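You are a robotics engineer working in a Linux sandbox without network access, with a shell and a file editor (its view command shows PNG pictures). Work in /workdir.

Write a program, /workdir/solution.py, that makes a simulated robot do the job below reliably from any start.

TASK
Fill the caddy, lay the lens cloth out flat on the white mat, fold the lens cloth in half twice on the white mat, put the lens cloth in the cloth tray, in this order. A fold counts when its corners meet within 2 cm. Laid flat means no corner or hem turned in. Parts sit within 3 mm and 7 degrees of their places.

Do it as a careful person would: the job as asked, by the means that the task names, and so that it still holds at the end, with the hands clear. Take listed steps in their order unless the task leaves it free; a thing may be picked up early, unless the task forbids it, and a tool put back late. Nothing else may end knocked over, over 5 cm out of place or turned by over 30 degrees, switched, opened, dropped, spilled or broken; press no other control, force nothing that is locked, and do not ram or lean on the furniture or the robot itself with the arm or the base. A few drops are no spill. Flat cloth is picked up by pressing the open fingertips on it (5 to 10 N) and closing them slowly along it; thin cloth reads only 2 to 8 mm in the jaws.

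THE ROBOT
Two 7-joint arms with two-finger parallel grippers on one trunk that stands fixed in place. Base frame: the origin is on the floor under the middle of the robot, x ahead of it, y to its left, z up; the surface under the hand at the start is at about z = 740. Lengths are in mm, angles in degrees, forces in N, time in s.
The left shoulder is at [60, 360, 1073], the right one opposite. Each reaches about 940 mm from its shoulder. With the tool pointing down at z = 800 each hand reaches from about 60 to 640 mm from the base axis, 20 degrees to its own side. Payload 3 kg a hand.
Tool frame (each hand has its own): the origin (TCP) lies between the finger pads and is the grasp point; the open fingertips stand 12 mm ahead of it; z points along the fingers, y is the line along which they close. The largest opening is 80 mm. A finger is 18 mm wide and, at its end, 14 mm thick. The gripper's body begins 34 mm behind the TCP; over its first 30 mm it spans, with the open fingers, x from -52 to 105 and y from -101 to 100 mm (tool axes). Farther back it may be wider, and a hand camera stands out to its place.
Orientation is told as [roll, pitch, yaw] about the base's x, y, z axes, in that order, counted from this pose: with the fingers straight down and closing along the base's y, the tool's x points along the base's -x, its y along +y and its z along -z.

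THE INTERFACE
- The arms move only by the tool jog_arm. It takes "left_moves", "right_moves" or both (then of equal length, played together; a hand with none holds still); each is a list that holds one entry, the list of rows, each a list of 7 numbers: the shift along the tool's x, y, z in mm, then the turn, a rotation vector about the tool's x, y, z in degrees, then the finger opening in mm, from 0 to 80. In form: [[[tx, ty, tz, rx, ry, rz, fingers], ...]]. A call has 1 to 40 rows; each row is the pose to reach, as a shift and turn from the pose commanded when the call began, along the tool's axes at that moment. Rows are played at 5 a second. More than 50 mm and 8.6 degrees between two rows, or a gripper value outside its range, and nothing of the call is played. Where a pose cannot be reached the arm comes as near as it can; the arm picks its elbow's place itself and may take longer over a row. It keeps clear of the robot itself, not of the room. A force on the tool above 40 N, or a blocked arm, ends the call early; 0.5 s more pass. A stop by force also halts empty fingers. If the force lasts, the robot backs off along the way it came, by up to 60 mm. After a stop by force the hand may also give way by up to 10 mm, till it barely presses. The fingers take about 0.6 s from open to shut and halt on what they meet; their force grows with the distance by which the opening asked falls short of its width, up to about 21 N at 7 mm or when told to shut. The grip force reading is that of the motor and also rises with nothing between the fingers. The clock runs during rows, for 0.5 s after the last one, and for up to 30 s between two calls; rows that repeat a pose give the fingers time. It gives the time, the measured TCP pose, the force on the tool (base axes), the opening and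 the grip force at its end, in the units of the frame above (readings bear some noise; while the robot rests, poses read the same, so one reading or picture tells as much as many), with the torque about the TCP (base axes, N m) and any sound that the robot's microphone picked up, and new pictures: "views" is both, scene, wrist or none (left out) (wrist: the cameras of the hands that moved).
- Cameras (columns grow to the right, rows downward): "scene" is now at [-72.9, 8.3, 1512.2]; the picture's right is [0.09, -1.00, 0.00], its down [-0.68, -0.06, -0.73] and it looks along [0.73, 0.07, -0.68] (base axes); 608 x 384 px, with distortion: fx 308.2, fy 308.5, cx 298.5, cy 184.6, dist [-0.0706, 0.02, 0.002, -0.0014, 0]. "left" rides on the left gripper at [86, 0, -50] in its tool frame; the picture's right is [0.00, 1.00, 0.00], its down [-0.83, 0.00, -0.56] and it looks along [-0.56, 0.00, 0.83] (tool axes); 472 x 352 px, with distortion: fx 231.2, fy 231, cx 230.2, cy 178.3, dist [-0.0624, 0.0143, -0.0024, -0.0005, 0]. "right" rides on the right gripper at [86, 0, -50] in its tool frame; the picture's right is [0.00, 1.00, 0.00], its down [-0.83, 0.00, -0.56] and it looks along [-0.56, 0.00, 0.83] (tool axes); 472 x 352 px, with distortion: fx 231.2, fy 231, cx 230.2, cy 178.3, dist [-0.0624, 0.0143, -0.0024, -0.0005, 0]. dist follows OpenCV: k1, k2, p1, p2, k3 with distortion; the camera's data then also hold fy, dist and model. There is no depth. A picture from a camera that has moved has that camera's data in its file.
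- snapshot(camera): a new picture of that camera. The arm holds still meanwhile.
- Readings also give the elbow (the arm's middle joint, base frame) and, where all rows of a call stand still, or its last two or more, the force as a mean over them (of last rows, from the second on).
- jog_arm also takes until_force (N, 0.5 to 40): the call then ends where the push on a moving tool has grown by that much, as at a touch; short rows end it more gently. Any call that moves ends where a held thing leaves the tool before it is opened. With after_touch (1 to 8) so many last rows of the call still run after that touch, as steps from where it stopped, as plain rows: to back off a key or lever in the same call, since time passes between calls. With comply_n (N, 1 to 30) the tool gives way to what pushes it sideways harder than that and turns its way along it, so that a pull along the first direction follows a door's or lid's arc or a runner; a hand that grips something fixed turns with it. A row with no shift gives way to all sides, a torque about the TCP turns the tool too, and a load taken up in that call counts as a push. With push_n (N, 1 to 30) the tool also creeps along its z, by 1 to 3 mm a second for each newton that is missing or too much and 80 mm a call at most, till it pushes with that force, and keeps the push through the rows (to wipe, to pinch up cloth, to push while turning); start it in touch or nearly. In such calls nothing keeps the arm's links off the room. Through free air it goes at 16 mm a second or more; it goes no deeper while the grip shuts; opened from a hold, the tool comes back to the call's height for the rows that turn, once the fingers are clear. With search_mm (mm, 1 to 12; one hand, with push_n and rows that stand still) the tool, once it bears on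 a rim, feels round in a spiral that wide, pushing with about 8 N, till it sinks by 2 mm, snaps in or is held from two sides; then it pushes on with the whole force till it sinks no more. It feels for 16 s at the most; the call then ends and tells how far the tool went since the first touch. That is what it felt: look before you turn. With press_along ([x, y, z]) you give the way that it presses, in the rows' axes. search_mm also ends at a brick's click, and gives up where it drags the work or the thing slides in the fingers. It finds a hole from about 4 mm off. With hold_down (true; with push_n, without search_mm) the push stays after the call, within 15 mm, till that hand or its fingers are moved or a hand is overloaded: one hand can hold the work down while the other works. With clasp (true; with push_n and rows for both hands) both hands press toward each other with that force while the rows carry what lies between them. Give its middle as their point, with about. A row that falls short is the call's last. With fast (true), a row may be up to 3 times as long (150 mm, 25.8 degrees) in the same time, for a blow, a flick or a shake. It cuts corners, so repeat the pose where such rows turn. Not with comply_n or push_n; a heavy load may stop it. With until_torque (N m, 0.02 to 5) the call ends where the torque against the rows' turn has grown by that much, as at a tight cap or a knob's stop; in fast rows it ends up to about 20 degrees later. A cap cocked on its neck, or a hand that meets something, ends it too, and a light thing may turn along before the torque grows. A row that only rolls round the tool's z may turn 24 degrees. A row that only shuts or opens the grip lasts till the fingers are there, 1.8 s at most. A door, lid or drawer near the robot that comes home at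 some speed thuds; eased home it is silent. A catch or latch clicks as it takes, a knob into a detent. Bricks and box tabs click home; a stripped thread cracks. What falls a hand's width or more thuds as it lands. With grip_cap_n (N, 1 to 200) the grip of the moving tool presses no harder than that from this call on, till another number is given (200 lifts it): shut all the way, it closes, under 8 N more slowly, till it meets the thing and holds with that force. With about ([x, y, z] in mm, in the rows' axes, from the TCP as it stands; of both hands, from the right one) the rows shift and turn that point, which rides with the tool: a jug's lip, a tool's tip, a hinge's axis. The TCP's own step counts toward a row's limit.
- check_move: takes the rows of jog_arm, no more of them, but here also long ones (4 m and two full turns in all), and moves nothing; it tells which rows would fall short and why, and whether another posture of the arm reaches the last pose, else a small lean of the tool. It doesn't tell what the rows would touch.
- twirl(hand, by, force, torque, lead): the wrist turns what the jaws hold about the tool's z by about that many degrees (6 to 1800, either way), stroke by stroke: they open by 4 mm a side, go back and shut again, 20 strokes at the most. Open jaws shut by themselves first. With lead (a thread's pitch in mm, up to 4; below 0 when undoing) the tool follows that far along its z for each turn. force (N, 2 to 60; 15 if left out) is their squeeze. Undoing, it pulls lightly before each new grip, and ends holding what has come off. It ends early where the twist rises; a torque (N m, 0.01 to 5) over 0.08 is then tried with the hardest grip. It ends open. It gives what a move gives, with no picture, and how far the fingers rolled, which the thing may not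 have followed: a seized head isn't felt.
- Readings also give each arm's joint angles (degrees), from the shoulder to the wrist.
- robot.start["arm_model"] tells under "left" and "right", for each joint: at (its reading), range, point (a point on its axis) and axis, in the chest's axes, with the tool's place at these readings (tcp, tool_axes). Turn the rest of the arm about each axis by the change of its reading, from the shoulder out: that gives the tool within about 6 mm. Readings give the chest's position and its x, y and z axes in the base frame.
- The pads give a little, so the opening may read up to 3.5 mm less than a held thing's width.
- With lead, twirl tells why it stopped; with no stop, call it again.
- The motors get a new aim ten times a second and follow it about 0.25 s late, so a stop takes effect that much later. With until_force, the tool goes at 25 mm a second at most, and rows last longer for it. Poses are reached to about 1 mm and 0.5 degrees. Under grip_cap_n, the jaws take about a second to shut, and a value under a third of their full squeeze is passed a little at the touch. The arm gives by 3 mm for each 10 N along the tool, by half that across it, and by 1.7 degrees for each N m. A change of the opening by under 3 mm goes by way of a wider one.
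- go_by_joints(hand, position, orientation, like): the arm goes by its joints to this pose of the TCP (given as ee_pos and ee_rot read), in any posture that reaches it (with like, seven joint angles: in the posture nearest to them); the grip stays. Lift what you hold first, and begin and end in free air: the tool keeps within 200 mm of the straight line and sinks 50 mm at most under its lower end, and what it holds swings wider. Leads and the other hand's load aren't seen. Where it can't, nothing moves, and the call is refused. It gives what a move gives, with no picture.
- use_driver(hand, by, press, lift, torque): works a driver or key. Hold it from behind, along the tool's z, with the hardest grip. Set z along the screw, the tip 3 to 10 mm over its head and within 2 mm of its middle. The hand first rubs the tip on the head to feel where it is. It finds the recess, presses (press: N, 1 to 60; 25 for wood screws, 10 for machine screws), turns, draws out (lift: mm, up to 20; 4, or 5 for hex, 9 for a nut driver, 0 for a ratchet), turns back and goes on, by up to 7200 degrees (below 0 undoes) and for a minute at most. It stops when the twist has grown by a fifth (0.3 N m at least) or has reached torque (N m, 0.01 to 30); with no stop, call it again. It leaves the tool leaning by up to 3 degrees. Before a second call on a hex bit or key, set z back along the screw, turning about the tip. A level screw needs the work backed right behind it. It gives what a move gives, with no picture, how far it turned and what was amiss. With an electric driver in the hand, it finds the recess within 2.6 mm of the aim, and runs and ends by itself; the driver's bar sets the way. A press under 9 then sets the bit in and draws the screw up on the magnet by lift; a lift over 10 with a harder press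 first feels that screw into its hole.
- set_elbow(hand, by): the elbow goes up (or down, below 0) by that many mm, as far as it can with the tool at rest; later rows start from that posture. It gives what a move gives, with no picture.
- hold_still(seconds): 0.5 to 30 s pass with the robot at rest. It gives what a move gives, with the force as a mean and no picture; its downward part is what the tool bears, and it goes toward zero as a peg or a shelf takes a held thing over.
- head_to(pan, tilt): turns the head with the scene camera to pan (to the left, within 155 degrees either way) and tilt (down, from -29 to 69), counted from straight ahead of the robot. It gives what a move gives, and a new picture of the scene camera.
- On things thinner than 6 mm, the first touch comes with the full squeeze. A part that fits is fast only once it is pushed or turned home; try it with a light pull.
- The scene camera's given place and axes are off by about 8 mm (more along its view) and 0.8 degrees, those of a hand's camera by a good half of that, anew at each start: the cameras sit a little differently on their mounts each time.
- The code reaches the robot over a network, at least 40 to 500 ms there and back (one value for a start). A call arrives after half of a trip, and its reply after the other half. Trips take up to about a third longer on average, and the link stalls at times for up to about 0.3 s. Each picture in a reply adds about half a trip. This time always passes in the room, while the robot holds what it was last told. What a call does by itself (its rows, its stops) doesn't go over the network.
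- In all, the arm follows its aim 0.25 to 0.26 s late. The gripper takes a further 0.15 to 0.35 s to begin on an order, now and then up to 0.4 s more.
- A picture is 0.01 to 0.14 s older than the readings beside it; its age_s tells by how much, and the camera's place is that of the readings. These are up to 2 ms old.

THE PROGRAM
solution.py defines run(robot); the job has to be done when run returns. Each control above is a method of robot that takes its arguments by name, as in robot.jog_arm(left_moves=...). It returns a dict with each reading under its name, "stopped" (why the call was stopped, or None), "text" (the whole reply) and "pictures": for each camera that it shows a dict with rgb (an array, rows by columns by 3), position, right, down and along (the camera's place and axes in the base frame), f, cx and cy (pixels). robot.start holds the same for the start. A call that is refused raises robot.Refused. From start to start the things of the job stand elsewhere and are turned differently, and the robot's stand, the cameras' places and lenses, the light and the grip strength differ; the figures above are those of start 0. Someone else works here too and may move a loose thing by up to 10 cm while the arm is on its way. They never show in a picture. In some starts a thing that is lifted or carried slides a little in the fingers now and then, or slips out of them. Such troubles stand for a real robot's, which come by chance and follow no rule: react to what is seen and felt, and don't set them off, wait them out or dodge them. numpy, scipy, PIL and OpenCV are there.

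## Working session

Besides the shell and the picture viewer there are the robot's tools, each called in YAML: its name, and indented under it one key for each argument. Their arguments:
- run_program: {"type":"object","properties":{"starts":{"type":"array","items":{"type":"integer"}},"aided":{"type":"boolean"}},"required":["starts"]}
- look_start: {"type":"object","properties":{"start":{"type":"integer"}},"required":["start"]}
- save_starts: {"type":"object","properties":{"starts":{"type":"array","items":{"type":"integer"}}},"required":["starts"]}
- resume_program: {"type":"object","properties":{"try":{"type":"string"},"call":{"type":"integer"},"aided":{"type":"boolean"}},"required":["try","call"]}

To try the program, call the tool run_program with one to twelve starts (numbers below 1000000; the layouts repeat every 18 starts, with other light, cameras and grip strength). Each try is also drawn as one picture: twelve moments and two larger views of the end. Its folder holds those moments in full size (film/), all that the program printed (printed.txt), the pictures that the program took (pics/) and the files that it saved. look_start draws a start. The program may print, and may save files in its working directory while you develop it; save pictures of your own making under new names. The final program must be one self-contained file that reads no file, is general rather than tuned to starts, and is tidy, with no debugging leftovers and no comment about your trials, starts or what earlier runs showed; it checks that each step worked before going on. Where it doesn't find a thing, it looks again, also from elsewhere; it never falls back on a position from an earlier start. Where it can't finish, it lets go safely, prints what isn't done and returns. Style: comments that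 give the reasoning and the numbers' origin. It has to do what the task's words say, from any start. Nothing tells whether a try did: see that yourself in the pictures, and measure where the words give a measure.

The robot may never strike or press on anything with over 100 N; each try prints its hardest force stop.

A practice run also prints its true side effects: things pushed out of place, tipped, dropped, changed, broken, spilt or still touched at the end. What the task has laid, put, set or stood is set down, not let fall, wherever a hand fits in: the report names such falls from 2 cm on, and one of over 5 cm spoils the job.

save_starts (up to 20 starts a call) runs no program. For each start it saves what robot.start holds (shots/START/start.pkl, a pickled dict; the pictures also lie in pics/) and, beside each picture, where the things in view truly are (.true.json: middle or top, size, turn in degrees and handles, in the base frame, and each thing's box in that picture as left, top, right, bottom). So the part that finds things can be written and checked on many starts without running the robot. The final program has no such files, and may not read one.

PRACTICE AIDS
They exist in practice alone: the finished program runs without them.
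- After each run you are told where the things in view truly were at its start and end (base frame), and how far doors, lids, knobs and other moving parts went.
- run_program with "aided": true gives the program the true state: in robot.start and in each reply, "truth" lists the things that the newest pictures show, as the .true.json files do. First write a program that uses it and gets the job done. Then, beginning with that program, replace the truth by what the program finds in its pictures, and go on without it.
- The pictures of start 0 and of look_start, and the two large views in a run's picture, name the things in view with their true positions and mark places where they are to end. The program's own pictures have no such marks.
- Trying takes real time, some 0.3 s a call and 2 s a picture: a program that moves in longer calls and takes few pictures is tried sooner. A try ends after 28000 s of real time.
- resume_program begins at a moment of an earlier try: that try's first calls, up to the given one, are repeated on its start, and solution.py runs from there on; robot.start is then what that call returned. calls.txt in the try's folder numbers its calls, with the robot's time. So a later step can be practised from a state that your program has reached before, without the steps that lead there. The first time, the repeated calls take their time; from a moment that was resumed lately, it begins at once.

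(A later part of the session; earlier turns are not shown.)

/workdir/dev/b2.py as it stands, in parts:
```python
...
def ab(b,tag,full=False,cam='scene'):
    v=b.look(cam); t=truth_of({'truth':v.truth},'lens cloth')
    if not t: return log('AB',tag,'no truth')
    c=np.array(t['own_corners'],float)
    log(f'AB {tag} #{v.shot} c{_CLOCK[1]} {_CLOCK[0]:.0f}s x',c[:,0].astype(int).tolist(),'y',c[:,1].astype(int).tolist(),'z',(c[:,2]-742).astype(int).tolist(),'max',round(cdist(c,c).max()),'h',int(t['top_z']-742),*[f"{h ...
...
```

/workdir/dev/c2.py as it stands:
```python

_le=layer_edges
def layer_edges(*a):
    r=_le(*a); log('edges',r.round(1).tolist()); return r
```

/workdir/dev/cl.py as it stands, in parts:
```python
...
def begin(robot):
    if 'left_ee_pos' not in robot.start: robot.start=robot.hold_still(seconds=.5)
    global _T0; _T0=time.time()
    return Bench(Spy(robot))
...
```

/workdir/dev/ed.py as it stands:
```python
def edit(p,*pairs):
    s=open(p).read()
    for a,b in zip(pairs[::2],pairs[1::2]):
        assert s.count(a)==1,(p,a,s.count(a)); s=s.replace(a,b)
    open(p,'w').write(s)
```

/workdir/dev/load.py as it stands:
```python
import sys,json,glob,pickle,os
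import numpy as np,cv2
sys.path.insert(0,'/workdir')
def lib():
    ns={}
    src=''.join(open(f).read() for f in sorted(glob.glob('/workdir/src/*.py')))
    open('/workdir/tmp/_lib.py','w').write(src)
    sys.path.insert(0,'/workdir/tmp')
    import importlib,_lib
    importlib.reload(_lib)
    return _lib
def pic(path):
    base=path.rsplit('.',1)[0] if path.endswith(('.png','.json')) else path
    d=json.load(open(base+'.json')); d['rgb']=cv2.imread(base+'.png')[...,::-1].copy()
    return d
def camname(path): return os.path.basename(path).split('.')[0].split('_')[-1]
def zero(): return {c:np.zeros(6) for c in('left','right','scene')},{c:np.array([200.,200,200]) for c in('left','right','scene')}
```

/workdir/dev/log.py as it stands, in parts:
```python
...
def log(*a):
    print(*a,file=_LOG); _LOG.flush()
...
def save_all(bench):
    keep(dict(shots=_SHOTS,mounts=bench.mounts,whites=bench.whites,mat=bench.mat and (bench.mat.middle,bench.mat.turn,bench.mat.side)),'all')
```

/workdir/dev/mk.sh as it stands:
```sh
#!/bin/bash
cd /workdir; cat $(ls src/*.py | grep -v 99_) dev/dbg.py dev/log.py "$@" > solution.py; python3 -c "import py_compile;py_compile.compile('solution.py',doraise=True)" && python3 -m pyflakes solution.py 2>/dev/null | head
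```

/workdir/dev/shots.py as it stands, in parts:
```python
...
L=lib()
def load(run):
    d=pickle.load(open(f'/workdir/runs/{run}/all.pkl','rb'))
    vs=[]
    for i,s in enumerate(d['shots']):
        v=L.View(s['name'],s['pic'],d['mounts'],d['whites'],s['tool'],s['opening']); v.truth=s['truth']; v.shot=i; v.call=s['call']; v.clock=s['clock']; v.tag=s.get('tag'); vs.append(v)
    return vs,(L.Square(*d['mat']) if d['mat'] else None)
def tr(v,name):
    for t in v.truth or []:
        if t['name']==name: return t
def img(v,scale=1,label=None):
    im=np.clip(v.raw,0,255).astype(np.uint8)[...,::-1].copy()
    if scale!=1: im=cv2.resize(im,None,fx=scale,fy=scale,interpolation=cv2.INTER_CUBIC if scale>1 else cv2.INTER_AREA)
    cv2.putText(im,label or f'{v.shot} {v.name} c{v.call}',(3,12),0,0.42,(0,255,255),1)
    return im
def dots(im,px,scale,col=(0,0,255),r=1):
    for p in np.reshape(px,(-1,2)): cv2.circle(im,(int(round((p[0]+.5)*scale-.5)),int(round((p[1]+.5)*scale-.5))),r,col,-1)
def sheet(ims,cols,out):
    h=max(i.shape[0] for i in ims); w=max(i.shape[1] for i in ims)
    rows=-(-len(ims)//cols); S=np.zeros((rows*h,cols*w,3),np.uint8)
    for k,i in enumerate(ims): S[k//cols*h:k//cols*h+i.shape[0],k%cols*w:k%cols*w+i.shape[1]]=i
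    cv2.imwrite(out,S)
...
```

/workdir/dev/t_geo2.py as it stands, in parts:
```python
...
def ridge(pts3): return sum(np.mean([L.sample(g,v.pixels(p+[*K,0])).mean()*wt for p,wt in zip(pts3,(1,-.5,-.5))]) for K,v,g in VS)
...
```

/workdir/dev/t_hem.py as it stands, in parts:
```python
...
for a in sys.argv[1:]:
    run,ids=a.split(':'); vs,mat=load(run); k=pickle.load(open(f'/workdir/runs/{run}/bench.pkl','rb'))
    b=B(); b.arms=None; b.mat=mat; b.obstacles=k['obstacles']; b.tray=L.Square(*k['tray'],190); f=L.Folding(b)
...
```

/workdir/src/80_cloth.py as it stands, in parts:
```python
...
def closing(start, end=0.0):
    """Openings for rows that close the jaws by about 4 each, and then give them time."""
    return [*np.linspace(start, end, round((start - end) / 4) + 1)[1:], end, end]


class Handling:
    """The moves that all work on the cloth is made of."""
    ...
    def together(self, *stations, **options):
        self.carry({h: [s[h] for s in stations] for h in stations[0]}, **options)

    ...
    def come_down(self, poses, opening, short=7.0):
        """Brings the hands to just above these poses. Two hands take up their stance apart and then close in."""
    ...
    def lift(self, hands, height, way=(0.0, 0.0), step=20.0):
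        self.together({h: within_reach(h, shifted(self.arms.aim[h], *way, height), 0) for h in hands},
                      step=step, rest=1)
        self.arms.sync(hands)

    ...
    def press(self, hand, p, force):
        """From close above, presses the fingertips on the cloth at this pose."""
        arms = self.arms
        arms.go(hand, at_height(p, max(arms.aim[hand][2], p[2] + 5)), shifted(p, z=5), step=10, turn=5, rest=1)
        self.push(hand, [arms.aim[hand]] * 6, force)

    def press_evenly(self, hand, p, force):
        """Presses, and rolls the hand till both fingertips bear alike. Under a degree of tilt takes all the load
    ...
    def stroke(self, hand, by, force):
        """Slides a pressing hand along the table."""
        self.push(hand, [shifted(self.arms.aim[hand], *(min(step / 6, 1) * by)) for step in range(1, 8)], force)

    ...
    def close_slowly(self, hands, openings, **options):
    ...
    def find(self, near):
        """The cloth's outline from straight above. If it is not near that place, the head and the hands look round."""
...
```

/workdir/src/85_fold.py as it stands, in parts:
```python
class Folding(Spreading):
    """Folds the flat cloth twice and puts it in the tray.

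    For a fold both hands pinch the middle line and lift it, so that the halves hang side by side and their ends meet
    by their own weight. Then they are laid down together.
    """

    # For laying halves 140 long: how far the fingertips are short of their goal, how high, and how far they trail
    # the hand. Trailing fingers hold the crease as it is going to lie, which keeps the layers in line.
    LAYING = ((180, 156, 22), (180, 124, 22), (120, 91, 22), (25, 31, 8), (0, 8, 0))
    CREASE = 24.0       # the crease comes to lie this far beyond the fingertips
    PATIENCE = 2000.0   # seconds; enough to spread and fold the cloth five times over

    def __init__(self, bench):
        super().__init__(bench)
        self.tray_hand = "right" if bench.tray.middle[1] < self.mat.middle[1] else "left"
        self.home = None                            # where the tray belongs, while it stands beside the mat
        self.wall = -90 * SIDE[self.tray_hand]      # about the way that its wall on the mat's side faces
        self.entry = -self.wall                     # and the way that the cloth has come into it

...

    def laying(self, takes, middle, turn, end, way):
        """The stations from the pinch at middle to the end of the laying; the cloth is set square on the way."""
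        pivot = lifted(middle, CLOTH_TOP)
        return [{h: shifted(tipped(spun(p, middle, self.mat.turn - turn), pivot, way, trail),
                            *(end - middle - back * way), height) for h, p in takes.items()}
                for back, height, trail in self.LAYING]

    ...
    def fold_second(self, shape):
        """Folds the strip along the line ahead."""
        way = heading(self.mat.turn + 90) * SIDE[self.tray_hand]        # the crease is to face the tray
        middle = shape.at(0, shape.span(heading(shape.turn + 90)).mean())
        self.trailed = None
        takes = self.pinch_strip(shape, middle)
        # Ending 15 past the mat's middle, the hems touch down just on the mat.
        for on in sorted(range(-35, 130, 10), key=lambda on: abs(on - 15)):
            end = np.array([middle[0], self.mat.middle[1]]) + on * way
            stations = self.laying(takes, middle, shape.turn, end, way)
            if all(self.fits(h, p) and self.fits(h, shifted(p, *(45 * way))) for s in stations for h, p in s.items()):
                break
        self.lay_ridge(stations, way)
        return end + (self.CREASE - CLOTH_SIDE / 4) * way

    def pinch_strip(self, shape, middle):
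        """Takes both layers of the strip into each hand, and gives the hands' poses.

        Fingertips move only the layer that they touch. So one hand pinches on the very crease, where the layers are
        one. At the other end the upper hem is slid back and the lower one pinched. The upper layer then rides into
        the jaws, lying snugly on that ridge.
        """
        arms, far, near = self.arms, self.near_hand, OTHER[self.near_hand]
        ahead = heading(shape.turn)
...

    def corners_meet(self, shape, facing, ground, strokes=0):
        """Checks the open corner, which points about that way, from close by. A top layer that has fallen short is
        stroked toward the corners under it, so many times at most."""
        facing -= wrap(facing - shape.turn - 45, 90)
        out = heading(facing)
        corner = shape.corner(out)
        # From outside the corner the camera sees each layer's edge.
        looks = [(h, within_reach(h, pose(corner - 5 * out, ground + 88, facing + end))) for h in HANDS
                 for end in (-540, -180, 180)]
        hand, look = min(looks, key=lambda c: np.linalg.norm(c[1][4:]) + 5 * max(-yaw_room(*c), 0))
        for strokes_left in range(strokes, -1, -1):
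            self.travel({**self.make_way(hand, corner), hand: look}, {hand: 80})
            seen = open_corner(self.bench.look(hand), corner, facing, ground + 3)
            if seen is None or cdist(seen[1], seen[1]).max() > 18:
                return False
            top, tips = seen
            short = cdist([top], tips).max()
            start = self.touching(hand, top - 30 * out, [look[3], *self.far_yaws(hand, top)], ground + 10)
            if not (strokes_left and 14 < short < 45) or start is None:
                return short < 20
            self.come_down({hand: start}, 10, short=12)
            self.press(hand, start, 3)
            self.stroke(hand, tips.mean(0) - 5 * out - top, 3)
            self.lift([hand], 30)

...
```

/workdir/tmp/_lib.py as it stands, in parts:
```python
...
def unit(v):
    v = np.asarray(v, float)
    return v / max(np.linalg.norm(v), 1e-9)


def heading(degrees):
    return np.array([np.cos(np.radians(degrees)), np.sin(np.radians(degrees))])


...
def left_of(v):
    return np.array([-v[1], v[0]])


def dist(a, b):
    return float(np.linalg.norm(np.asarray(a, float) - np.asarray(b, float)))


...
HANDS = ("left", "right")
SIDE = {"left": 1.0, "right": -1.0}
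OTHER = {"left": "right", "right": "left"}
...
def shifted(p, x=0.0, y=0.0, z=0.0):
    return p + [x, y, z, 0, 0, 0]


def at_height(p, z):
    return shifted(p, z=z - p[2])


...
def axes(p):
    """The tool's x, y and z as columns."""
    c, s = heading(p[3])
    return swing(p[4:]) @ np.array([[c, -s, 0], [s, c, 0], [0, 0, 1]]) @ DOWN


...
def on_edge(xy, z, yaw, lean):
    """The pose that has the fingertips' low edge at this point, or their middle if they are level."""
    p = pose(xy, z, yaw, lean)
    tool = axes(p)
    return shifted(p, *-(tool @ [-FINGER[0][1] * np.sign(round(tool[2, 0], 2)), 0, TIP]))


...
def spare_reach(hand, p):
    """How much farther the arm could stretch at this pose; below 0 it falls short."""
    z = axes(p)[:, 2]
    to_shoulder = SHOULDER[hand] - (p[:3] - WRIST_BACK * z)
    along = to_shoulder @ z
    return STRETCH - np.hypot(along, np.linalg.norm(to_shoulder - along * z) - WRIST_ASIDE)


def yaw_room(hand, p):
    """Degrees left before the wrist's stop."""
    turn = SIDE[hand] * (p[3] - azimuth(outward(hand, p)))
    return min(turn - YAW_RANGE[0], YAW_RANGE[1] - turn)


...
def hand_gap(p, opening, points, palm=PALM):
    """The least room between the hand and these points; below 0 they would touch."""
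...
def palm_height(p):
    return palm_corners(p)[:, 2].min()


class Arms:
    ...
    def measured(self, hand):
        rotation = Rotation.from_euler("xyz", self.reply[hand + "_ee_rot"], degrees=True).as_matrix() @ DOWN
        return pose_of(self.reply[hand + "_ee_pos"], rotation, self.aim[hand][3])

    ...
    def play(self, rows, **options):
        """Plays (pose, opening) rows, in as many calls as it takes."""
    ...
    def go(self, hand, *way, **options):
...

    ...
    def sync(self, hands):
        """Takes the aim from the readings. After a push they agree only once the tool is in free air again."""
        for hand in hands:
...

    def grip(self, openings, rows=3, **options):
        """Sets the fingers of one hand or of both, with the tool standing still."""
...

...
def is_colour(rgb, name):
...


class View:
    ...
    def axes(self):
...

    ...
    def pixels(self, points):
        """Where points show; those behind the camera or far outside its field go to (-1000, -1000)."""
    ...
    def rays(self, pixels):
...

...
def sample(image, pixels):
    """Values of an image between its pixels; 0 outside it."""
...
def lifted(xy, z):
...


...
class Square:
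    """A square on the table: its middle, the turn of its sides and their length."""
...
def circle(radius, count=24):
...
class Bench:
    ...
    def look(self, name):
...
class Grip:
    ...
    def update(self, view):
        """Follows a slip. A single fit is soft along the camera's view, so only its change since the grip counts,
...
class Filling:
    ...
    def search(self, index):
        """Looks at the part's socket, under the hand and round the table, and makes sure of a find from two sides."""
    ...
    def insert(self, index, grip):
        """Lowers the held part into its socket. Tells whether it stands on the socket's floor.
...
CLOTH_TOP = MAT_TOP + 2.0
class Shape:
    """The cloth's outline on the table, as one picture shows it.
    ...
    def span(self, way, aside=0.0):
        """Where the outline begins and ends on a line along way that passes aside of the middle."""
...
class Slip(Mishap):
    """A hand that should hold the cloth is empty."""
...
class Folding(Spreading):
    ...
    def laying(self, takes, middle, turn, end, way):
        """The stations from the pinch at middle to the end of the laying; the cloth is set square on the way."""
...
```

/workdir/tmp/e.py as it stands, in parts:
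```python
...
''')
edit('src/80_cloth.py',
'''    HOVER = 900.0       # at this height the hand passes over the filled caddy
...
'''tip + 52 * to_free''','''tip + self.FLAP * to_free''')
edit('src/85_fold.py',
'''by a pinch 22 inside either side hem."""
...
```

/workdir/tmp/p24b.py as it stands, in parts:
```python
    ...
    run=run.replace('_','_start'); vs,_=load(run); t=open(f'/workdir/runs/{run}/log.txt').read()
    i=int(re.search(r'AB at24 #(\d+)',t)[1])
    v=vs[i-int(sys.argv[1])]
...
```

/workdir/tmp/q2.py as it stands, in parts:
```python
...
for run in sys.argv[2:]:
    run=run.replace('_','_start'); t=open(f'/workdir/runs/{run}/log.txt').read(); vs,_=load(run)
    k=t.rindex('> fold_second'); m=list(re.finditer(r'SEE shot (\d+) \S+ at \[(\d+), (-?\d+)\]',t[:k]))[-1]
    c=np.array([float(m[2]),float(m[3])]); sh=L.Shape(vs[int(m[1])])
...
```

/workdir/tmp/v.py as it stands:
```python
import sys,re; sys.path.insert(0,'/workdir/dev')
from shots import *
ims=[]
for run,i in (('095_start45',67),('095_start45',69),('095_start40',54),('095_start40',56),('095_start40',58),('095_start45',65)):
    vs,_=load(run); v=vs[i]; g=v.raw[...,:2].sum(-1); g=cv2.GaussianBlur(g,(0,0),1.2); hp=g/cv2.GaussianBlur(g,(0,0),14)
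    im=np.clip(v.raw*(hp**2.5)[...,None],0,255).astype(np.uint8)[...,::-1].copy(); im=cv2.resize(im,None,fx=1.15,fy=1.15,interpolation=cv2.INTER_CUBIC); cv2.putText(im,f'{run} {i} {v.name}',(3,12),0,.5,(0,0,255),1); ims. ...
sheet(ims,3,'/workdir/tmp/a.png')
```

```bash
cd /workdir; python3 - <<'EOF'
import sys; sys.path.insert(0,'dev')
from ed import edit
s=open('src/85_fold.py').read()
a=s.index('    def pinch_strip('); b=s.index('    def corners_meet(')
new='''    def strip_grips(self, shape, middle):
        """Readies the hands for taking both layers of the strip, and gives their poses.

        Fingertips move only the layer that they touch. So one hand pinches on the very crease, where the layers are
        one. At the other end the upper hem is slid back and the lower one pinched. The upper layer then rides into
        the jaws, lying snugly on that ridge.
        """
        far, near = self.near_hand, OTHER[self.near_hand]
        ahead = heading(shape.turn)
        crease, hem = shape.span(ahead, (middle - shape.middle) @ left_of(ahead))

        def at(hand, x, lean):
            return on_edge(middle + x * ahead, CLOTH_TOP, shape.turn - 180 * SIDE[hand], lean * ahead)

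        # To leave room for the other's palm, the near hand leans back by 38, camera up, and waits behind the crease.
        self.come_down({near: shifted(at(near, crease - 12, 38), z=8), far: at(far, hem - 9, 2)}, self.PINCH, 5)
        # The crease and the hems are wavy, so each hand takes its aim from close by.
        crease -= layer_edges(self.bench.look(near), middle + crease * ahead, -ahead)[0].min()
        for tries_left in (3, 2, 1, 0):
            lower, upper = hem + layer_edges(self.bench.look(far), middle + hem * ahead, ahead)
            bare = lower - upper
            if bare.min() > 11 or bare.max() > 19 or not tries_left:
                break
            # About 5 of the stroke are lost before the hem follows.
            self.press_evenly(far, at(far, upper.min() - 9, 2), 7)
            self.stroke(far, (bare.mean() - 18) * ahead, 7)
            self.lift([far], 8)
        # Leaning by 18, the far fingertips touch with one edge, and their last 6 mm stand clear over the upper hem.
        return {near: at(near, crease + 5, 38), far: at(far, min(upper.max() + 11, lower.min() - 2), -18)}

    def pinch_strip(self, takes, ahead):
        """Takes the strip at these poses, and gives those that the hands have then."""
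        arms, far, near = self.arms, self.near_hand, OTHER[self.near_hand]
        arms.grip({near: self.NARROW}, rows=1)
        self.press_evenly(near, takes[near], self.LIGHT)
        self.press_evenly(far, takes[far], 7)
        self.close_slowly(HANDS, closing(self.PINCH, 24))
        try:
            self.close_slowly(HANDS, [16, 8, 0, 0, 0])
        except Slip:
            for hand in sorted(set(HANDS) - self.holding):
                opening = self.NARROW if hand == near else self.PINCH
                arms.go(hand, shifted(takes[hand], z=10), (shifted(takes[hand], z=10), opening), rest=3)
                self.press_evenly(hand, takes[hand], 6)
                self.close_slowly([hand], closing(opening))
        # 4 mm more between the hands draw the ridge straight; the far hand stands up to leave room for its palm.
        apart = {near: -2 * ahead, far: 2 * ahead}
        upright = {near: 0.0, far: np.r_[0, 0, 0, 0, 8 * ahead]}
        self.together({h: shifted(arms.aim[h], *apart[h], 6) + upright[h] for h in HANDS})
        return {h: shifted(takes[h], *apart[h]) + upright[h] for h in HANDS}

'''
open('src/85_fold.py','w').write(s[:a]+new+s[b:])
edit('src/85_fold.py','''        takes = self.pinch_strip(shape, middle)
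''','''        takes = self.pinch_strip(self.strip_grips(shape, middle), heading(shape.turn))
''','''    PATIENCE = 2000.0''','''    NARROW, LIGHT = 42.0, 3.5
    PATIENCE = 2000.0''')
edit('src/80_cloth.py','''        arms = self.arms
        # Thin cloth gliding into the jaws can read as a thing that has left them, which ends the call.
        for _ in range(12):
            done = arms.play({h: [(arms.aim[h], w) for w in openings] for h in hands}, **options)
''','''        """Goes through these openings; jaws that begin narrower than the others keep their lead."""
        arms = self.arms
        leads = {h: max(arms.opening[other] for other in hands) - arms.opening[h] for h in hands}
        # Thin cloth gliding into the jaws can read as a thing that has left them, which ends the call.
        for _ in range(12):
            done = arms.play({h: [(arms.aim[h], max(w - leads[h], 0)) for w in openings] for h in hands}, **options)
''')
EOF
cat > dev/mkres.py <<'EOF'
import sys,pickle,re,numpy as np
sys.path.insert(0,'/workdir/dev')
from shots import *
run=sys.argv[1]; r=lambda a:[round(float(x),3) for x in a]
d=pickle.load(open(f'/workdir/runs/{run}/all.pkl','rb')); vs,mat=load(run); bp=pickle.load(open(f'/workdir/runs/{run}/bench.pkl','rb'))
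t=open(f'/workdir/runs/{run}/log.txt').read(); k=t.rindex('> fold_second'); i=int(list(re.finditer(r'SEE shot (\d+)',t[:k]))[-1][1])
sh=L.Shape(vs[i]); middle=sh.at(0,sh.span(L.heading(sh.turn+90)).mean()); ahead=L.heading(sh.turn); crease,hem=sh.span(ahead,(middle-sh.middle)@L.left_of(ahead))
j=int(re.search(r'AB at24 #(\d+)',t[k:])[1])-3
crease-=L.layer_edges(vs[i+1],middle+crease*ahead,-ahead)[0].min(); lower,upper=hem+L.layer_edges(vs[j],middle+hem*ahead,ahead)
print(f'''
# resume at call {vs[j].call}
_R=dict(mounts={ {k:r(v) for k,v in d['mounts'].items()} },whites={ {k:r(v) for k,v in d['whites'].items()} },mat={(r(mat.middle),float(mat.turn),float(mat.side))},tray={(r(bp['tray'][0]),float(bp['tray'][1]),190)},obst={np.round(bp['obstacles'][::max(len(bp['obstacles'])//400,1)]).astype(int).tolist()},
 middle={r(middle)},turn={sh.turn},crease={crease},lower={r(lower)},upper={r(upper)})
''')
EOF
python3 dev/mkres.py 097_start63 > dev/r63.py; grep -v "^_R" dev/r63.py
cat > dev/x.py <<'EOF'

from types import SimpleNamespace as NS
_tg3=Handling.together
def _tg4(self,*a,**k):
    _tg3(self,*a,**k)
    if _IN[0] and self.holding and k.get('turn')==4 and len(a)==1: self.bench.look('left'); self.bench.look('right'); ab(self.bench,'hang',True)
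Handling.together=_tg4
_lr3=Folding.lay_ridge
def _lr4(self,*a):
    self.bench.look('left'); self.bench.look('right'); _lr3(self,*a)
Folding.lay_ridge=_lr4
def setup(robot):
    b=begin(robot); b.mounts.update({k:np.array(v) for k,v in _R['mounts'].items()}); b.whites.update({k:np.array(v) for k,v in _R['whites'].items()})
    b.mat=Square(*_R['mat']); b.tray=Square(*_R['tray']); b.obstacles=np.array(_R['obst'],float)
    for h in HANDS: b.arms.aim[h][3]=-180*SIDE[h]; b.arms.opening[h]=57.0
    b.arms.sync(HANDS); f=Folding(b); middle=np.array(_R['middle']); turn=_R['turn']; ahead=heading(turn)
    shape=NS(at=lambda *a:middle,span=lambda *a:np.zeros(2),turn=turn,middle=middle)
    far,near=f.near_hand,OTHER[f.near_hand]
    def at(hand,x,lean,aside=0): return on_edge(middle+x*ahead+aside*left_of(ahead),CLOTH_TOP,turn-180*SIDE[hand],lean*ahead)
    f.strip_grips=lambda *a:{near:at(near,_R['crease']+P.get('inx',5),38,P.get('aside',0)),far:at(far,min(max(_R['upper'])+11,min(_R['lower'])-2),-18)}
    return b,f,shape
def run(robot):
    b,f,shape=setup(robot)
    try:
        log('  > fold_first'); near=f.fold_second(shape)
        if P.get('look',True): s=f.find(near)
    except (Trouble,Mishap,robot.Refused) as e: log('TROUBLE',e); b.look('left'); b.look('right'); b.look('scene')
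    finally: save_all(b); print(open('log.txt').read()); log('real',round(time.time()-_T0))
EOF
echo "P=dict()" > dev/v.py; dev/mk.sh dev/cl.py dev/b2.py dev/c2.py dev/r63.py dev/x.py dev/v.py
```

```text
# resume at call 203
 middle=[657.457, 183.287],turn=-0.434051513671875,crease=-66.97590472288934,lower=[71.612, 71.112],upper=[56.612, 54.612])
```

resume_program:
  try: "097_start63"
  call: 203
  aided: true

```text
start 63: the program ran to its end; ended at 467 s after 32 calls; force stops 0; side effects: none; picture: runs/098_start63/film.png
truly, at the start (base frame, mm): air blower middle [686.0, 701.0, 794.0], turned -22.0 degrees; fluid bottle middle [611.0, 430.0, 782.0], turned -49.0 degrees; swab tube middle [623.0, 284.0, 782.0], turned 68.0 degrees; dust brush middle [719.0, 583.0, 773.0], turned -35.0 degrees; tissue pack middle [660.0, 514.0, 770.0], turned 3.0 degrees; lens cloth middle [603.0, -108.0, 763.0], its own corners [[679.0, -91.0, 741.0], [643.0, -170.0, 741.0], [564.0, -191.0, 792.0], [600.0, 3.0, 741.0]], 21% lying open; white mat top [740.0, 200.0, 742.0], turned -90.0 degrees; clean tray top [885.0, -116.0, 744.0], turned -92.0 degrees
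truly, at the end (base frame, mm): air blower middle [810.0, 608.0, 802.0], turned -23.0 degrees; fluid bottle middle [809.0, 554.0, 790.0], turned 11.0 degrees; swab tube middle [809.0, 506.0, 788.0], turned 68.0 degrees; dust brush middle [809.0, 464.0, 781.0], turned 25.0 degrees; tissue pack middle [808.0, 421.0, 778.0], turned 0.0 degrees; lens cloth middle [661.0, 231.0, 747.0], its own corners [[734.0, 301.0, 743.0], [728.0, 297.0, 744.0], [715.0, 288.0, 743.0], [711.0, 300.0, 743.0]], 28% lying open; white mat top [740.0, 200.0, 742.0], turned -90.0 degrees; clean tray top [885.0, -116.0, 744.0], turned -92.0 degrees
  > fold_first
  > fold_second c0
  EVEN right +0.07 +0.08 +0.06 -0.09 +0.07 -0.05 F 3.0
  EVEN left -0.04 F 7.3
  BEFORE l -0.04 F7.3 r -0.07 F2.2 434s
AB at24 #2 c14 439s x [729, 719, 721, 728] y [307, 304, 58, 58] z [1, 2, 3, 3] max 249 h 27
  BEFORE l -0.02 F5.8 r -0.03 F2.3 439s
AB pinched #5 c19 443s x [731, 722, 724, 731] y [303, 300, 63, 63] z [1, 2, 3, 3] max 240 h 24 l w3.0 r w8.3
AB hang #8 c25 449s x [717, 702, 712, 718] y [376, 374, 346, 346] z [42, 45, 40, 39] max 33 h 175 l w3.0 r w8.3
AB down #9 c27 453s x [733, 723, 713, 710] y [304, 304, 291, 303] z [1, 2, 1, 1] max 24 h 30 l w3.3 r w8.6
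  laid 459s
[466s c32] SEE shot 10 a0.255 at [655, 234] t-3 [155, 147] blunt 35 hems 0  TRUE [[734, 301], [728, 297], [715, 288], [711, 300]] sides [23, 7, 15, 12] max 23 top 768 open 0.28
```

```bash
cd /workdir; ls runs | tail -1
```

```text
098_start63
```

```bash
cd /workdir; ls runs | tail -2; cat > tmp/one.py <<'EOF'
import sys,re,glob; sys.path.insert(0,'/workdir/dev')
from shots import *
import numpy as np
def rect(v,c,half=100,k=1.9,z=745):
    s=np.arange(-half,half,1/k); xy=np.stack(np.meshgrid(-s,-s,indexing='ij'),-1)+c
    im=L.sample(v.raw,v.pixels(L.lifted(xy,z)))
    g=im[...,:2].sum(-1); m=L.is_colour(im/v.whites[v.name],'yellow'); med=np.median(g[m]) if m.any() else 300
    out=np.clip((g/med-0.7)/0.5*255,0,255).astype(np.uint8); out=np.dstack([out]*3); out[~m]=(out[~m]*0.3+[90,40,0]).astype(np.uint8)
    t=tr(v,'lens cloth')
    for q in (t['own_corners'] if t else []):
        cv2.circle(out,(int((half-(q[1]-c[1]))*k),int((half-(q[0]-c[0]))*k)),2,(0,0,255),-1)
    return out
run=glob.glob(f'/workdir/runs/{sys.argv[1]}_*')[0].split('/')[-1]; vs,_=load(run); ims=[]
for v in vs[:-1]:
    if v.name=='scene': continue
    im=img(v,0.95); t=tr(v,'lens cloth')
    if t: dots(im,v.pixels(np.array(t['own_corners'],float)),0.95,r=2)
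    ims.append(im)
ims.append(rect(vs[-1],L.Shape(vs[-1]).middle,95,1.75))
sheet(ims,3,'/workdir/tmp/a.png')
EOF
python3 tmp/one.py 098
```

```text
097_start67
098_start63
```

View /workdir/tmp/a.png

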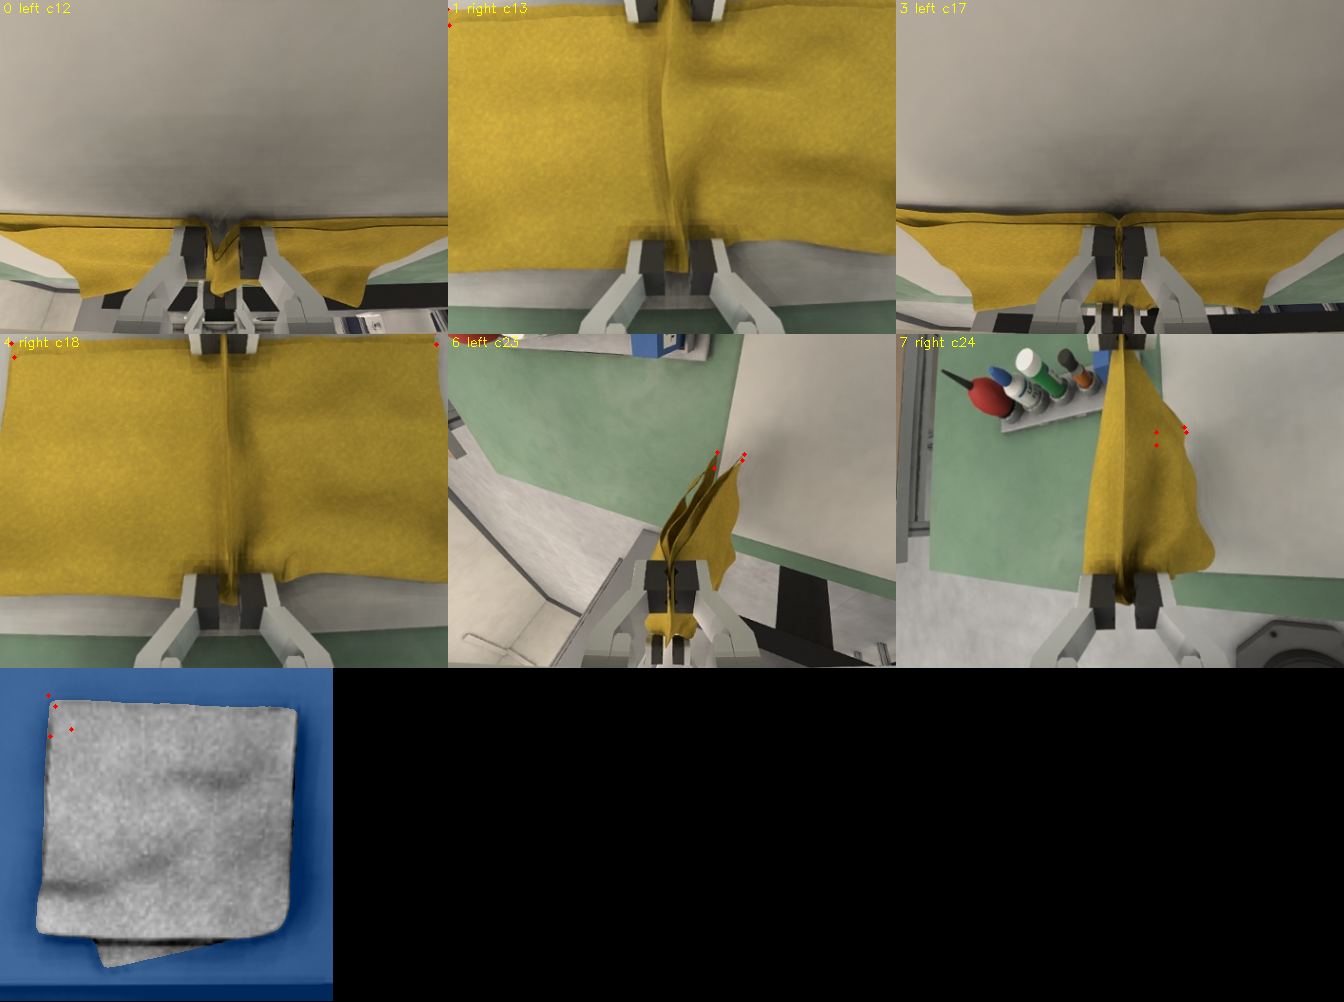

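```bash
cd /workdir; cat > tmp/reach.py <<'EOF'
import sys,pickle; sys.path.insert(0,'/workdir/dev')
from load import *
from types import SimpleNamespace as NS
L=lib()
for run in ('097_start54','097_start63','097_start67','097_start55'):
    d=pickle.load(open(f'/workdir/runs/{run}/all.pkl','rb')); bp=pickle.load(open(f'/workdir/runs/{run}/bench.pkl','rb'))
    b=NS(arms=None,mat=L.Square(*d['mat']),obstacles=bp['obstacles'],tray=L.Square(*bp['tray'],190)); f=L.Folding(b)
    far,near=f.near_hand,L.OTHER[f.near_hand]; m=b.mat.middle[1]; ahead=L.heading(0); way=np.array([0,-1.]); middle=np.array([657.,m-17])
    at=lambda h,x,lean:L.on_edge(middle+x*ahead,L.CLOTH_TOP,-180*L.SIDE[h],lean*ahead)
    takes={near:L.shifted(at(near,-62,38),-2),far:L.shifted(at(far,68,-18),2)+np.r_[0,0,0,0,8,0]}
    print('mat',round(m))
    for back,height,trail in ((180,156,22),(180,124,35),(200,124,22),(120,91,22),(120,91,35),(25,31,8),(0,8,0),(-40,20,0),(-60,8,0),(-80,8,0),(-105,8,0),(-125,8,0),(-105,8,-8),(-125,8,-8)):
        f.LAYING=((back,height,trail),); s=f.laying(takes,middle,0,np.array([657,m-15]),way)[0]
        print('  ',(back,height,trail),*[f"{h[0]} reach {L.spare_reach(h,p):.0f} palm {L.palm_height(p)-742:.0f} yaw {L.yaw_room(h,p):.0f} gap {min(L.hand_gap(p,60,b.obstacles,q) for q in (L.BODY,L.BRACKET)):.0f} |" for h,p in s.items()])
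EOF
python3 tmp/reach.py; grep -n "TRAY_RIM\s*[,=]" src/*.py | head -3
```

```text
mat 100
   (180, 156, 22) r reach 97 palm 129 yaw 66 gap 200 | l reach 82 palm 147 yaw 20 gap 90 |
   (180, 124, 35) r reach 105 palm 76 yaw 71 gap 179 | l reach 70 palm 92 yaw 21 gap 70 |
   (200, 124, 22) r reach 77 palm 97 yaw 67 gap 171 | l reach 88 palm 115 yaw 18 gap 68 |
   (120, 91, 22) r reach 133 palm 64 yaw 63 gap 170 | l reach 66 palm 82 yaw 25 gap 68 |
   (120, 91, 35) r reach 141 palm 43 yaw 68 gap 185 | l reach 48 palm 59 yaw 26 gap 73 |
   (25, 31, 8) r reach 170 palm 29 yaw 53 gap 151 | l reach 50 palm 48 yaw 31 gap 94 |
   (0, 8, 0) r reach 169 palm 20 yaw 49 gap 126 | l reach 50 palm 39 yaw 32 gap 123 |
   (-40, 20, 0) r reach 199 palm 32 yaw 46 gap 165 | l reach 36 palm 51 yaw 34 gap 163 |
   (-60, 8, 0) r reach 208 palm 20 yaw 45 gap 183 | l reach 26 palm 39 yaw 36 gap 183 |
   (-80, 8, 0) r reach 219 palm 20 yaw 43 gap 203 | l reach 17 palm 39 yaw 37 gap 203 |
   (-105, 8, 0) r reach 234 palm 20 yaw 42 gap 228 | l reach 5 palm 39 yaw 39 gap 228 |
   (-125, 8, 0) r reach 244 palm 20 yaw 40 gap 248 | l reach -4 palm 39 yaw 40 gap 248 |
   (-105, 8, -8) r reach 225 palm 6 yaw 39 gap 220 | l reach 19 palm 25 yaw 38 gap 220 |
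   (-125, 8, -8) r reach 236 palm 6 yaw 37 gap 240 | l reach 10 palm 25 yaw 39 gap 240 |
mat 200
   (180, 156, 22) r reach 15 palm 129 yaw 70 gap 200 | l reach 101 palm 147 yaw 11 gap 90 |
   (180, 124, 35) r reach 27 palm 76 yaw 75 gap 179 | l reach 95 palm 92 yaw 12 gap 70 |
   (200, 124, 22) r reach -4 palm 97 yaw 71 gap 171 | l reach 105 palm 115 yaw 9 gap 68 |
   (120, 91, 22) r reach 56 palm 64 yaw 68 gap 170 | l reach 93 palm 82 yaw 16 gap 68 |
   (120, 91, 35) r reach 67 palm 43 yaw 72 gap 185 | l reach 81 palm 59 yaw 18 gap 73 |
   (25, 31, 8) r reach 98 palm 29 yaw 59 gap 152 | l reach 81 palm 48 yaw 23 gap 95 |
   (0, 8, 0) r reach 98 palm 20 yaw 55 gap 126 | l reach 80 palm 39 yaw 24 gap 123 |
   (-40, 20, 0) r reach 131 palm 32 yaw 52 gap 166 | l reach 71 palm 51 yaw 27 gap 163 |
   (-60, 8, 0) r reach 142 palm 20 yaw 51 gap 183 | l reach 63 palm 39 yaw 29 gap 183 |
   (-80, 8, 0) r reach 156 palm 20 yaw 50 gap 203 | l reach 57 palm 39 yaw 30 gap 203 |
   (-105, 8, 0) r reach 172 palm 20 yaw 49 gap 228 | l reach 48 palm 39 yaw 32 gap 228 |
   (-125, 8, 0) r reach 186 palm 20 yaw 47 gap 248 | l reach 40 palm 39 yaw 33 gap 248 |
   (-105, 8, -8) r reach 160 palm 6 yaw 46 gap 220 | l reach 58 palm 25 yaw 31 gap 220 |
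   (-125, 8, -8) r reach 174 palm 6 yaw 45 gap 240 | l reach 51 palm 25 yaw 33 gap 240 |
mat 250
   (180, 156, 22) r reach -26 palm 129 yaw 72 gap 201 | l reach 105 palm 147 yaw 7 gap 90 |
   (180, 124, 35) r reach -14 palm 76 yaw 77 gap 180 | l reach 103 palm 92 yaw 8 gap 71 |
   (200, 124, 22) r reach -46 palm 97 yaw 73 gap 171 | l reach 107 palm 115 yaw 5 gap 69 |
   (120, 91, 22) r reach 16 palm 64 yaw 70 gap 171 | l reach 101 palm 82 yaw 12 gap 69 |
   (120, 91, 35) r reach 29 palm 43 yaw 74 gap 186 | l reach 92 palm 59 yaw 13 gap 73 |
   (25, 31, 8) r reach 60 palm 29 yaw 61 gap 152 | l reach 92 palm 48 yaw 18 gap 95 |
   (0, 8, 0) r reach 60 palm 20 yaw 57 gap 127 | l reach 90 palm 39 yaw 20 gap 124 |
   (-40, 20, 0) r reach 94 palm 32 yaw 55 gap 166 | l reach 84 palm 51 yaw 23 gap 164 |
   (-60, 8, 0) r reach 106 palm 20 yaw 54 gap 184 | l reach 77 palm 39 yaw 25 gap 184 |
   (-80, 8, 0) r reach 120 palm 20 yaw 53 gap 204 | l reach 72 palm 39 yaw 26 gap 204 |
   (-105, 8, 0) r reach 138 palm 20 yaw 52 gap 229 | l reach 65 palm 39 yaw 28 gap 229 |
   (-125, 8, 0) r reach 152 palm 20 yaw 50 gap 249 | l reach 58 palm 39 yaw 30 gap 249 |
   (-105, 8, -8) r reach 125 palm 6 yaw 49 gap 221 | l reach 73 palm 25 yaw 27 gap 221 |
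   (-125, 8, -8) r reach 140 palm 6 yaw 48 gap 241 | l reach 68 palm 25 yaw 29 gap 241 |
mat -200
   (180, 156, 22) l reach 191 palm 129 yaw 38 gap 200 | r reach 67 palm 147 yaw 33 gap 90 |
   (180, 124, 35) l reach 162 palm 76 yaw 34 gap 179 | r reach 80 palm 92 yaw 31 gap 70 |
   (200, 124, 22) l reach 203 palm 97 yaw 37 gap 171 | r reach 61 palm 115 yaw 34 gap 68 |
   (120, 91, 22) l reach 140 palm 64 yaw 42 gap 170 | r reach 84 palm 82 yaw 28 gap 68 |
   (120, 91, 35) l reach 112 palm 43 yaw 38 gap 185 | r reach 93 palm 59 yaw 27 gap 73 |
   (25, 31, 8) l reach 85 palm 29 yaw 52 gap 151 | r reach 90 palm 48 yaw 23 gap 94 |
   (0, 8, 0) l reach 76 palm 20 yaw 56 gap 126 | r reach 87 palm 39 yaw 21 gap 123 |
   (-40, 20, 0) l reach 47 palm 32 yaw 58 gap 165 | r reach 95 palm 51 yaw 18 gap 163 |
   (-60, 8, 0) l reach 29 palm 20 yaw 59 gap 183 | r reach 96 palm 39 yaw 16 gap 183 |
   (-80, 8, 0) l reach 12 palm 20 yaw 60 gap 203 | r reach 98 palm 39 yaw 15 gap 203 |
   (-105, 8, 0) l reach -8 palm 20 yaw 61 gap 228 | r reach 100 palm 39 yaw 12 gap 228 |
   (-125, 8, 0) l reach -24 palm 20 yaw 62 gap 248 | r reach 101 palm 39 yaw 11 gap 248 |
   (-105, 8, -8) l reach 7 palm 6 yaw 64 gap 220 | r reach 97 palm 25 yaw 13 gap 220 |
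   (-125, 8, -8) l reach -10 palm 6 yaw 64 gap 240 | r reach 99 palm 25 yaw 12 gap 240 |
src/30_mat.py:122:TRAY_SIDE, TRAY_FLOOR, TRAY_RIM = 190.0, TABLE + 4.0, TABLE + 20.0      # as measured in the pictures
```

```bash
cd /workdir; python3 - <<'EOF'
import sys; sys.path.insert(0,'dev')
from ed import edit
edit('src/85_fold.py','''    # For laying halves 140 long: how far the fingertips are short of their goal, how high, and how far they trail
    # the hand. Trailing fingers hold the crease as it is going to lie, which keeps the layers in line.
    LAYING = ((180, 156, 22), (180, 124, 22), (120, 91, 22), (25, 31, 8), (0, 8, 0))
''','',
'''    def laying(self, takes, middle, turn, end, way):
        """The stations from the pinch at middle to the end of the laying; the cloth is set square on the way."""
        pivot = lifted(middle, CLOTH_TOP)
''','''    def laying(self, takes, middle, turn, end, way, run=180):
        """The stations from the pinch at middle to the end of a laying run; the cloth is set square on the way."""
        pivot = lifted(middle, CLOTH_TOP)
        # For halves 140 long: how far the fingertips are short of their goal, how high, and how far they trail the
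        # hand. Trailing fingers hold the crease as it is going to lie, which keeps the layers in line.
        path = (run, 156, 22), (run, 124, 22), (120, 91, 22), (25, 31, 8), (0, 8, 0)
''','for back, height, trail in self.LAYING]','for back, height, trail in path]',
'''        # Ending 15 past the mat's middle, the hems touch down just on the mat.
        for on in sorted(range(-35, 130, 10), key=lambda on: abs(on - 15)):
            end = np.array([middle[0], self.mat.middle[1]]) + on * way
            stations = self.laying(takes, middle, shape.turn, end, way)
''','''        # The lower half's stiff corner juts forward as it hangs, and is tucked under when it lands. It takes a long
        # run to roll it out again, so that begins near the mat's edge and goes as far as the arms reach.
        for run, back in itertools.product(range(250, 170, -10), range(165, 100, -10)):
            end = np.array([middle[0], self.mat.middle[1]]) + (run - back) * way
            stations = self.laying(takes, middle, shape.turn, end, way, run)
''')
from shots import *
vs,_=load('098_start63'); v=vs[7]; tip=v.tool[:3]+12*L.axes(v.tool)[:,2]; r=L.unit(v.rays(np.array([[335.,230]]))[0])
for d in range(150,230,10): p=v.place+d*r; print(d,(p-tip).round(),round(L.dist(p,tip)))
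print(tip)
EOF
dev/mk.sh dev/cl.py dev/b2.py dev/c2.py dev/r63.py dev/x.py dev/v.py
```

```text
150 [  6. -40. -54.] 67
160 [  4. -41. -63.] 75
170 [  3. -41. -73.] 84
180 [  1. -41. -83.] 93
190 [ -0. -42. -93.] 102
200 [  -2.  -42. -103.] 111
210 [  -3.  -42. -113.] 121
220 [  -5.  -43. -123.] 130
[602.21024955 365.16460106 904.92020837]
```

resume_program:
  try: "097_start63"
  call: 203
  aided: true

```text
start 63: the program ran to its end; ended at 471 s after 29 calls; force stops 0; side effects: none; picture: runs/099_start63/film.png
truly, at the start (base frame, mm): air blower middle [686.0, 701.0, 794.0], turned -22.0 degrees; fluid bottle middle [611.0, 430.0, 782.0], turned -49.0 degrees; swab tube middle [623.0, 284.0, 782.0], turned 68.0 degrees; dust brush middle [719.0, 583.0, 773.0], turned -35.0 degrees; tissue pack middle [660.0, 514.0, 770.0], turned 3.0 degrees; lens cloth middle [603.0, -108.0, 763.0], its own corners [[679.0, -91.0, 741.0], [643.0, -170.0, 741.0], [564.0, -191.0, 792.0], [600.0, 3.0, 741.0]], 21% lying open; white mat top [740.0, 200.0, 742.0], turned -90.0 degrees; clean tray top [885.0, -116.0, 744.0], turned -92.0 degrees
truly, at the end (base frame, mm): air blower middle [810.0, 608.0, 802.0], turned -23.0 degrees; fluid bottle middle [809.0, 554.0, 790.0], turned 11.0 degrees; swab tube middle [809.0, 506.0, 788.0], turned 68.0 degrees; dust brush middle [809.0, 464.0, 781.0], turned 25.0 degrees; tissue pack middle [808.0, 421.0, 778.0], turned 0.0 degrees; lens cloth middle [652.0, 168.0, 750.0], its own corners [[724.0, 234.0, 744.0], [703.0, 222.0, 745.0], [649.0, 242.0, 743.0], [730.0, 235.0, 743.0]], 26% lying open; white mat top [740.0, 200.0, 742.0], turned -90.0 degrees; clean tray top [885.0, -116.0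, 744.0], turned -92.0 degrees
  > fold_first
  > fold_second c0
  EVEN right +0.07 +0.06 F 3.4
  EVEN left -0.02 F 7.5
  BEFORE l -0.02 F7.5 r +0.07 F3.6 430s
[434s c7] !! jog_arm stopped: stopped in row 10 (right hand): the held thing left the tool; the commanded pose is now the measured one
AB at24 #2 c11 436s x [725, 714, 716, 724] y [312, 302, 59, 55] z [1, 2, 3, 2] max 257 h 25
  BEFORE l -0.02 F1.0 r -0.01 F-0.4 436s
AB pinched #5 c16 448s x [729, 718, 719, 726] y [303, 289, 71, 61] z [1, 2, 3, 3] max 242 h 38 l w2.2 r w1.5
AB hang #8 c22 455s x [721, 687, 655, 726] y [377, 377, 310, 348] z [41, 58, 31, 37] max 95 h 179 l w2.0 r w1.5
AB down #9 c24 459s x [724, 701, 649, 730] y [234, 225, 241, 235] z [2, 3, 1, 1] max 81 h 31 l w2.0 r w1.5
  laid 464s
[471s c29] SEE shot 10 a0.236 at [659, 165] t0 [140, 148] blunt 20 hems 0  TRUE [[724, 234], [703, 222], [649, 242], [730, 235]] sides [6, 24, 57, 81] max 81 top 775 open 0.26
```

```bash
cd /workdir; python3 tmp/one.py 099
```

```text
(no output)
```

View /workdir/tmp/a.png

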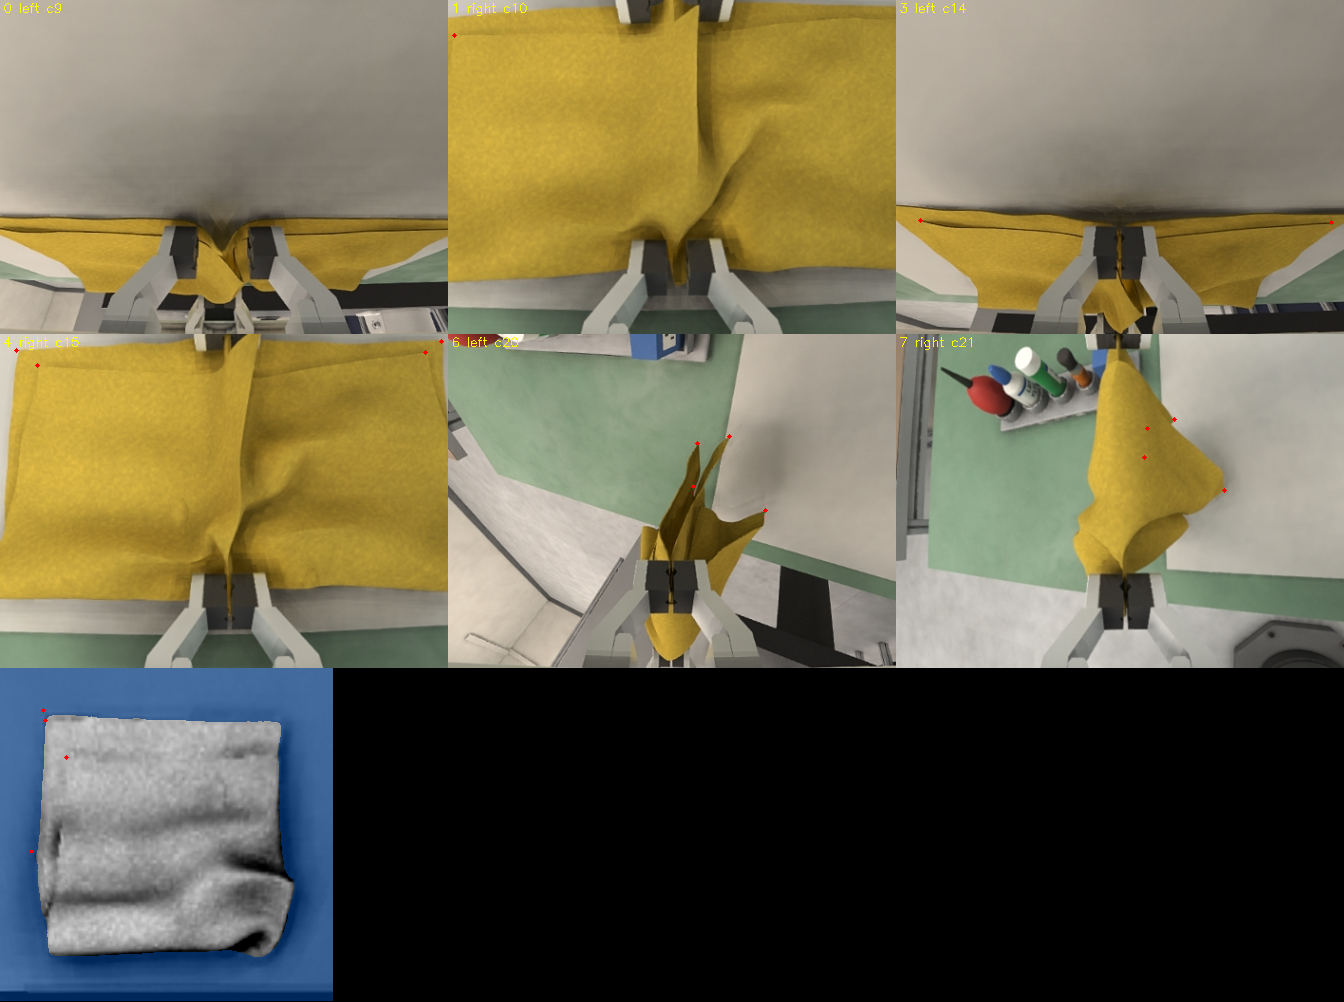

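```bash
cd /workdir; python3 - <<'EOF'
import sys; sys.path.insert(0,'dev')
from ed import edit
s=open('src/85_fold.py').read()
a=s.index('        arms.grip({near: self.NARROW}, rows=1)'); b=s.index('        # 4 mm more between')
new='''        for hand, opening, forces in ((far, self.PINCH, (7, 7)), (near, self.NARROW, (self.LIGHT, 5, 7))):
            for force in forces:
                arms.go(hand, at_height(arms.aim[hand], takes[hand][2] + 8), (shifted(takes[hand], z=8), opening))
                self.press_evenly(hand, takes[hand], force)
                with contextlib.suppress(Slip):
                    self.close_slowly([hand], closing(opening))
                    break
        if len(self.holding) < 2:
            raise Slip("the strip is not in both hands")
'''
open('src/85_fold.py','w').write(s[:a]+new+s[b:])
edit('src/85_fold.py','NARROW, LIGHT = 42.0, 3.5','NARROW, LIGHT = 42.0, 3.0')
EOF
cat > dev/v.py <<'EOF'
P=dict(inx=4)
_cs3=Handling.close_slowly
def _cs4(self,hands,o,**k):
    try: _cs3(self,hands,o,**k)
    finally: self.bench.look(OTHER[self.near_hand]); ab(self.bench,'shut',True); log('   at',*[self.arms.measured(h).round(1).tolist() for h in hands],'F',[self.arms.force(h)[2] for h in hands])
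Handling.close_slowly=_cs4
EOF
dev/mk.sh dev/cl.py dev/b2.py dev/c2.py dev/r63.py dev/x.py dev/v.py
```

```text
(no output)
```

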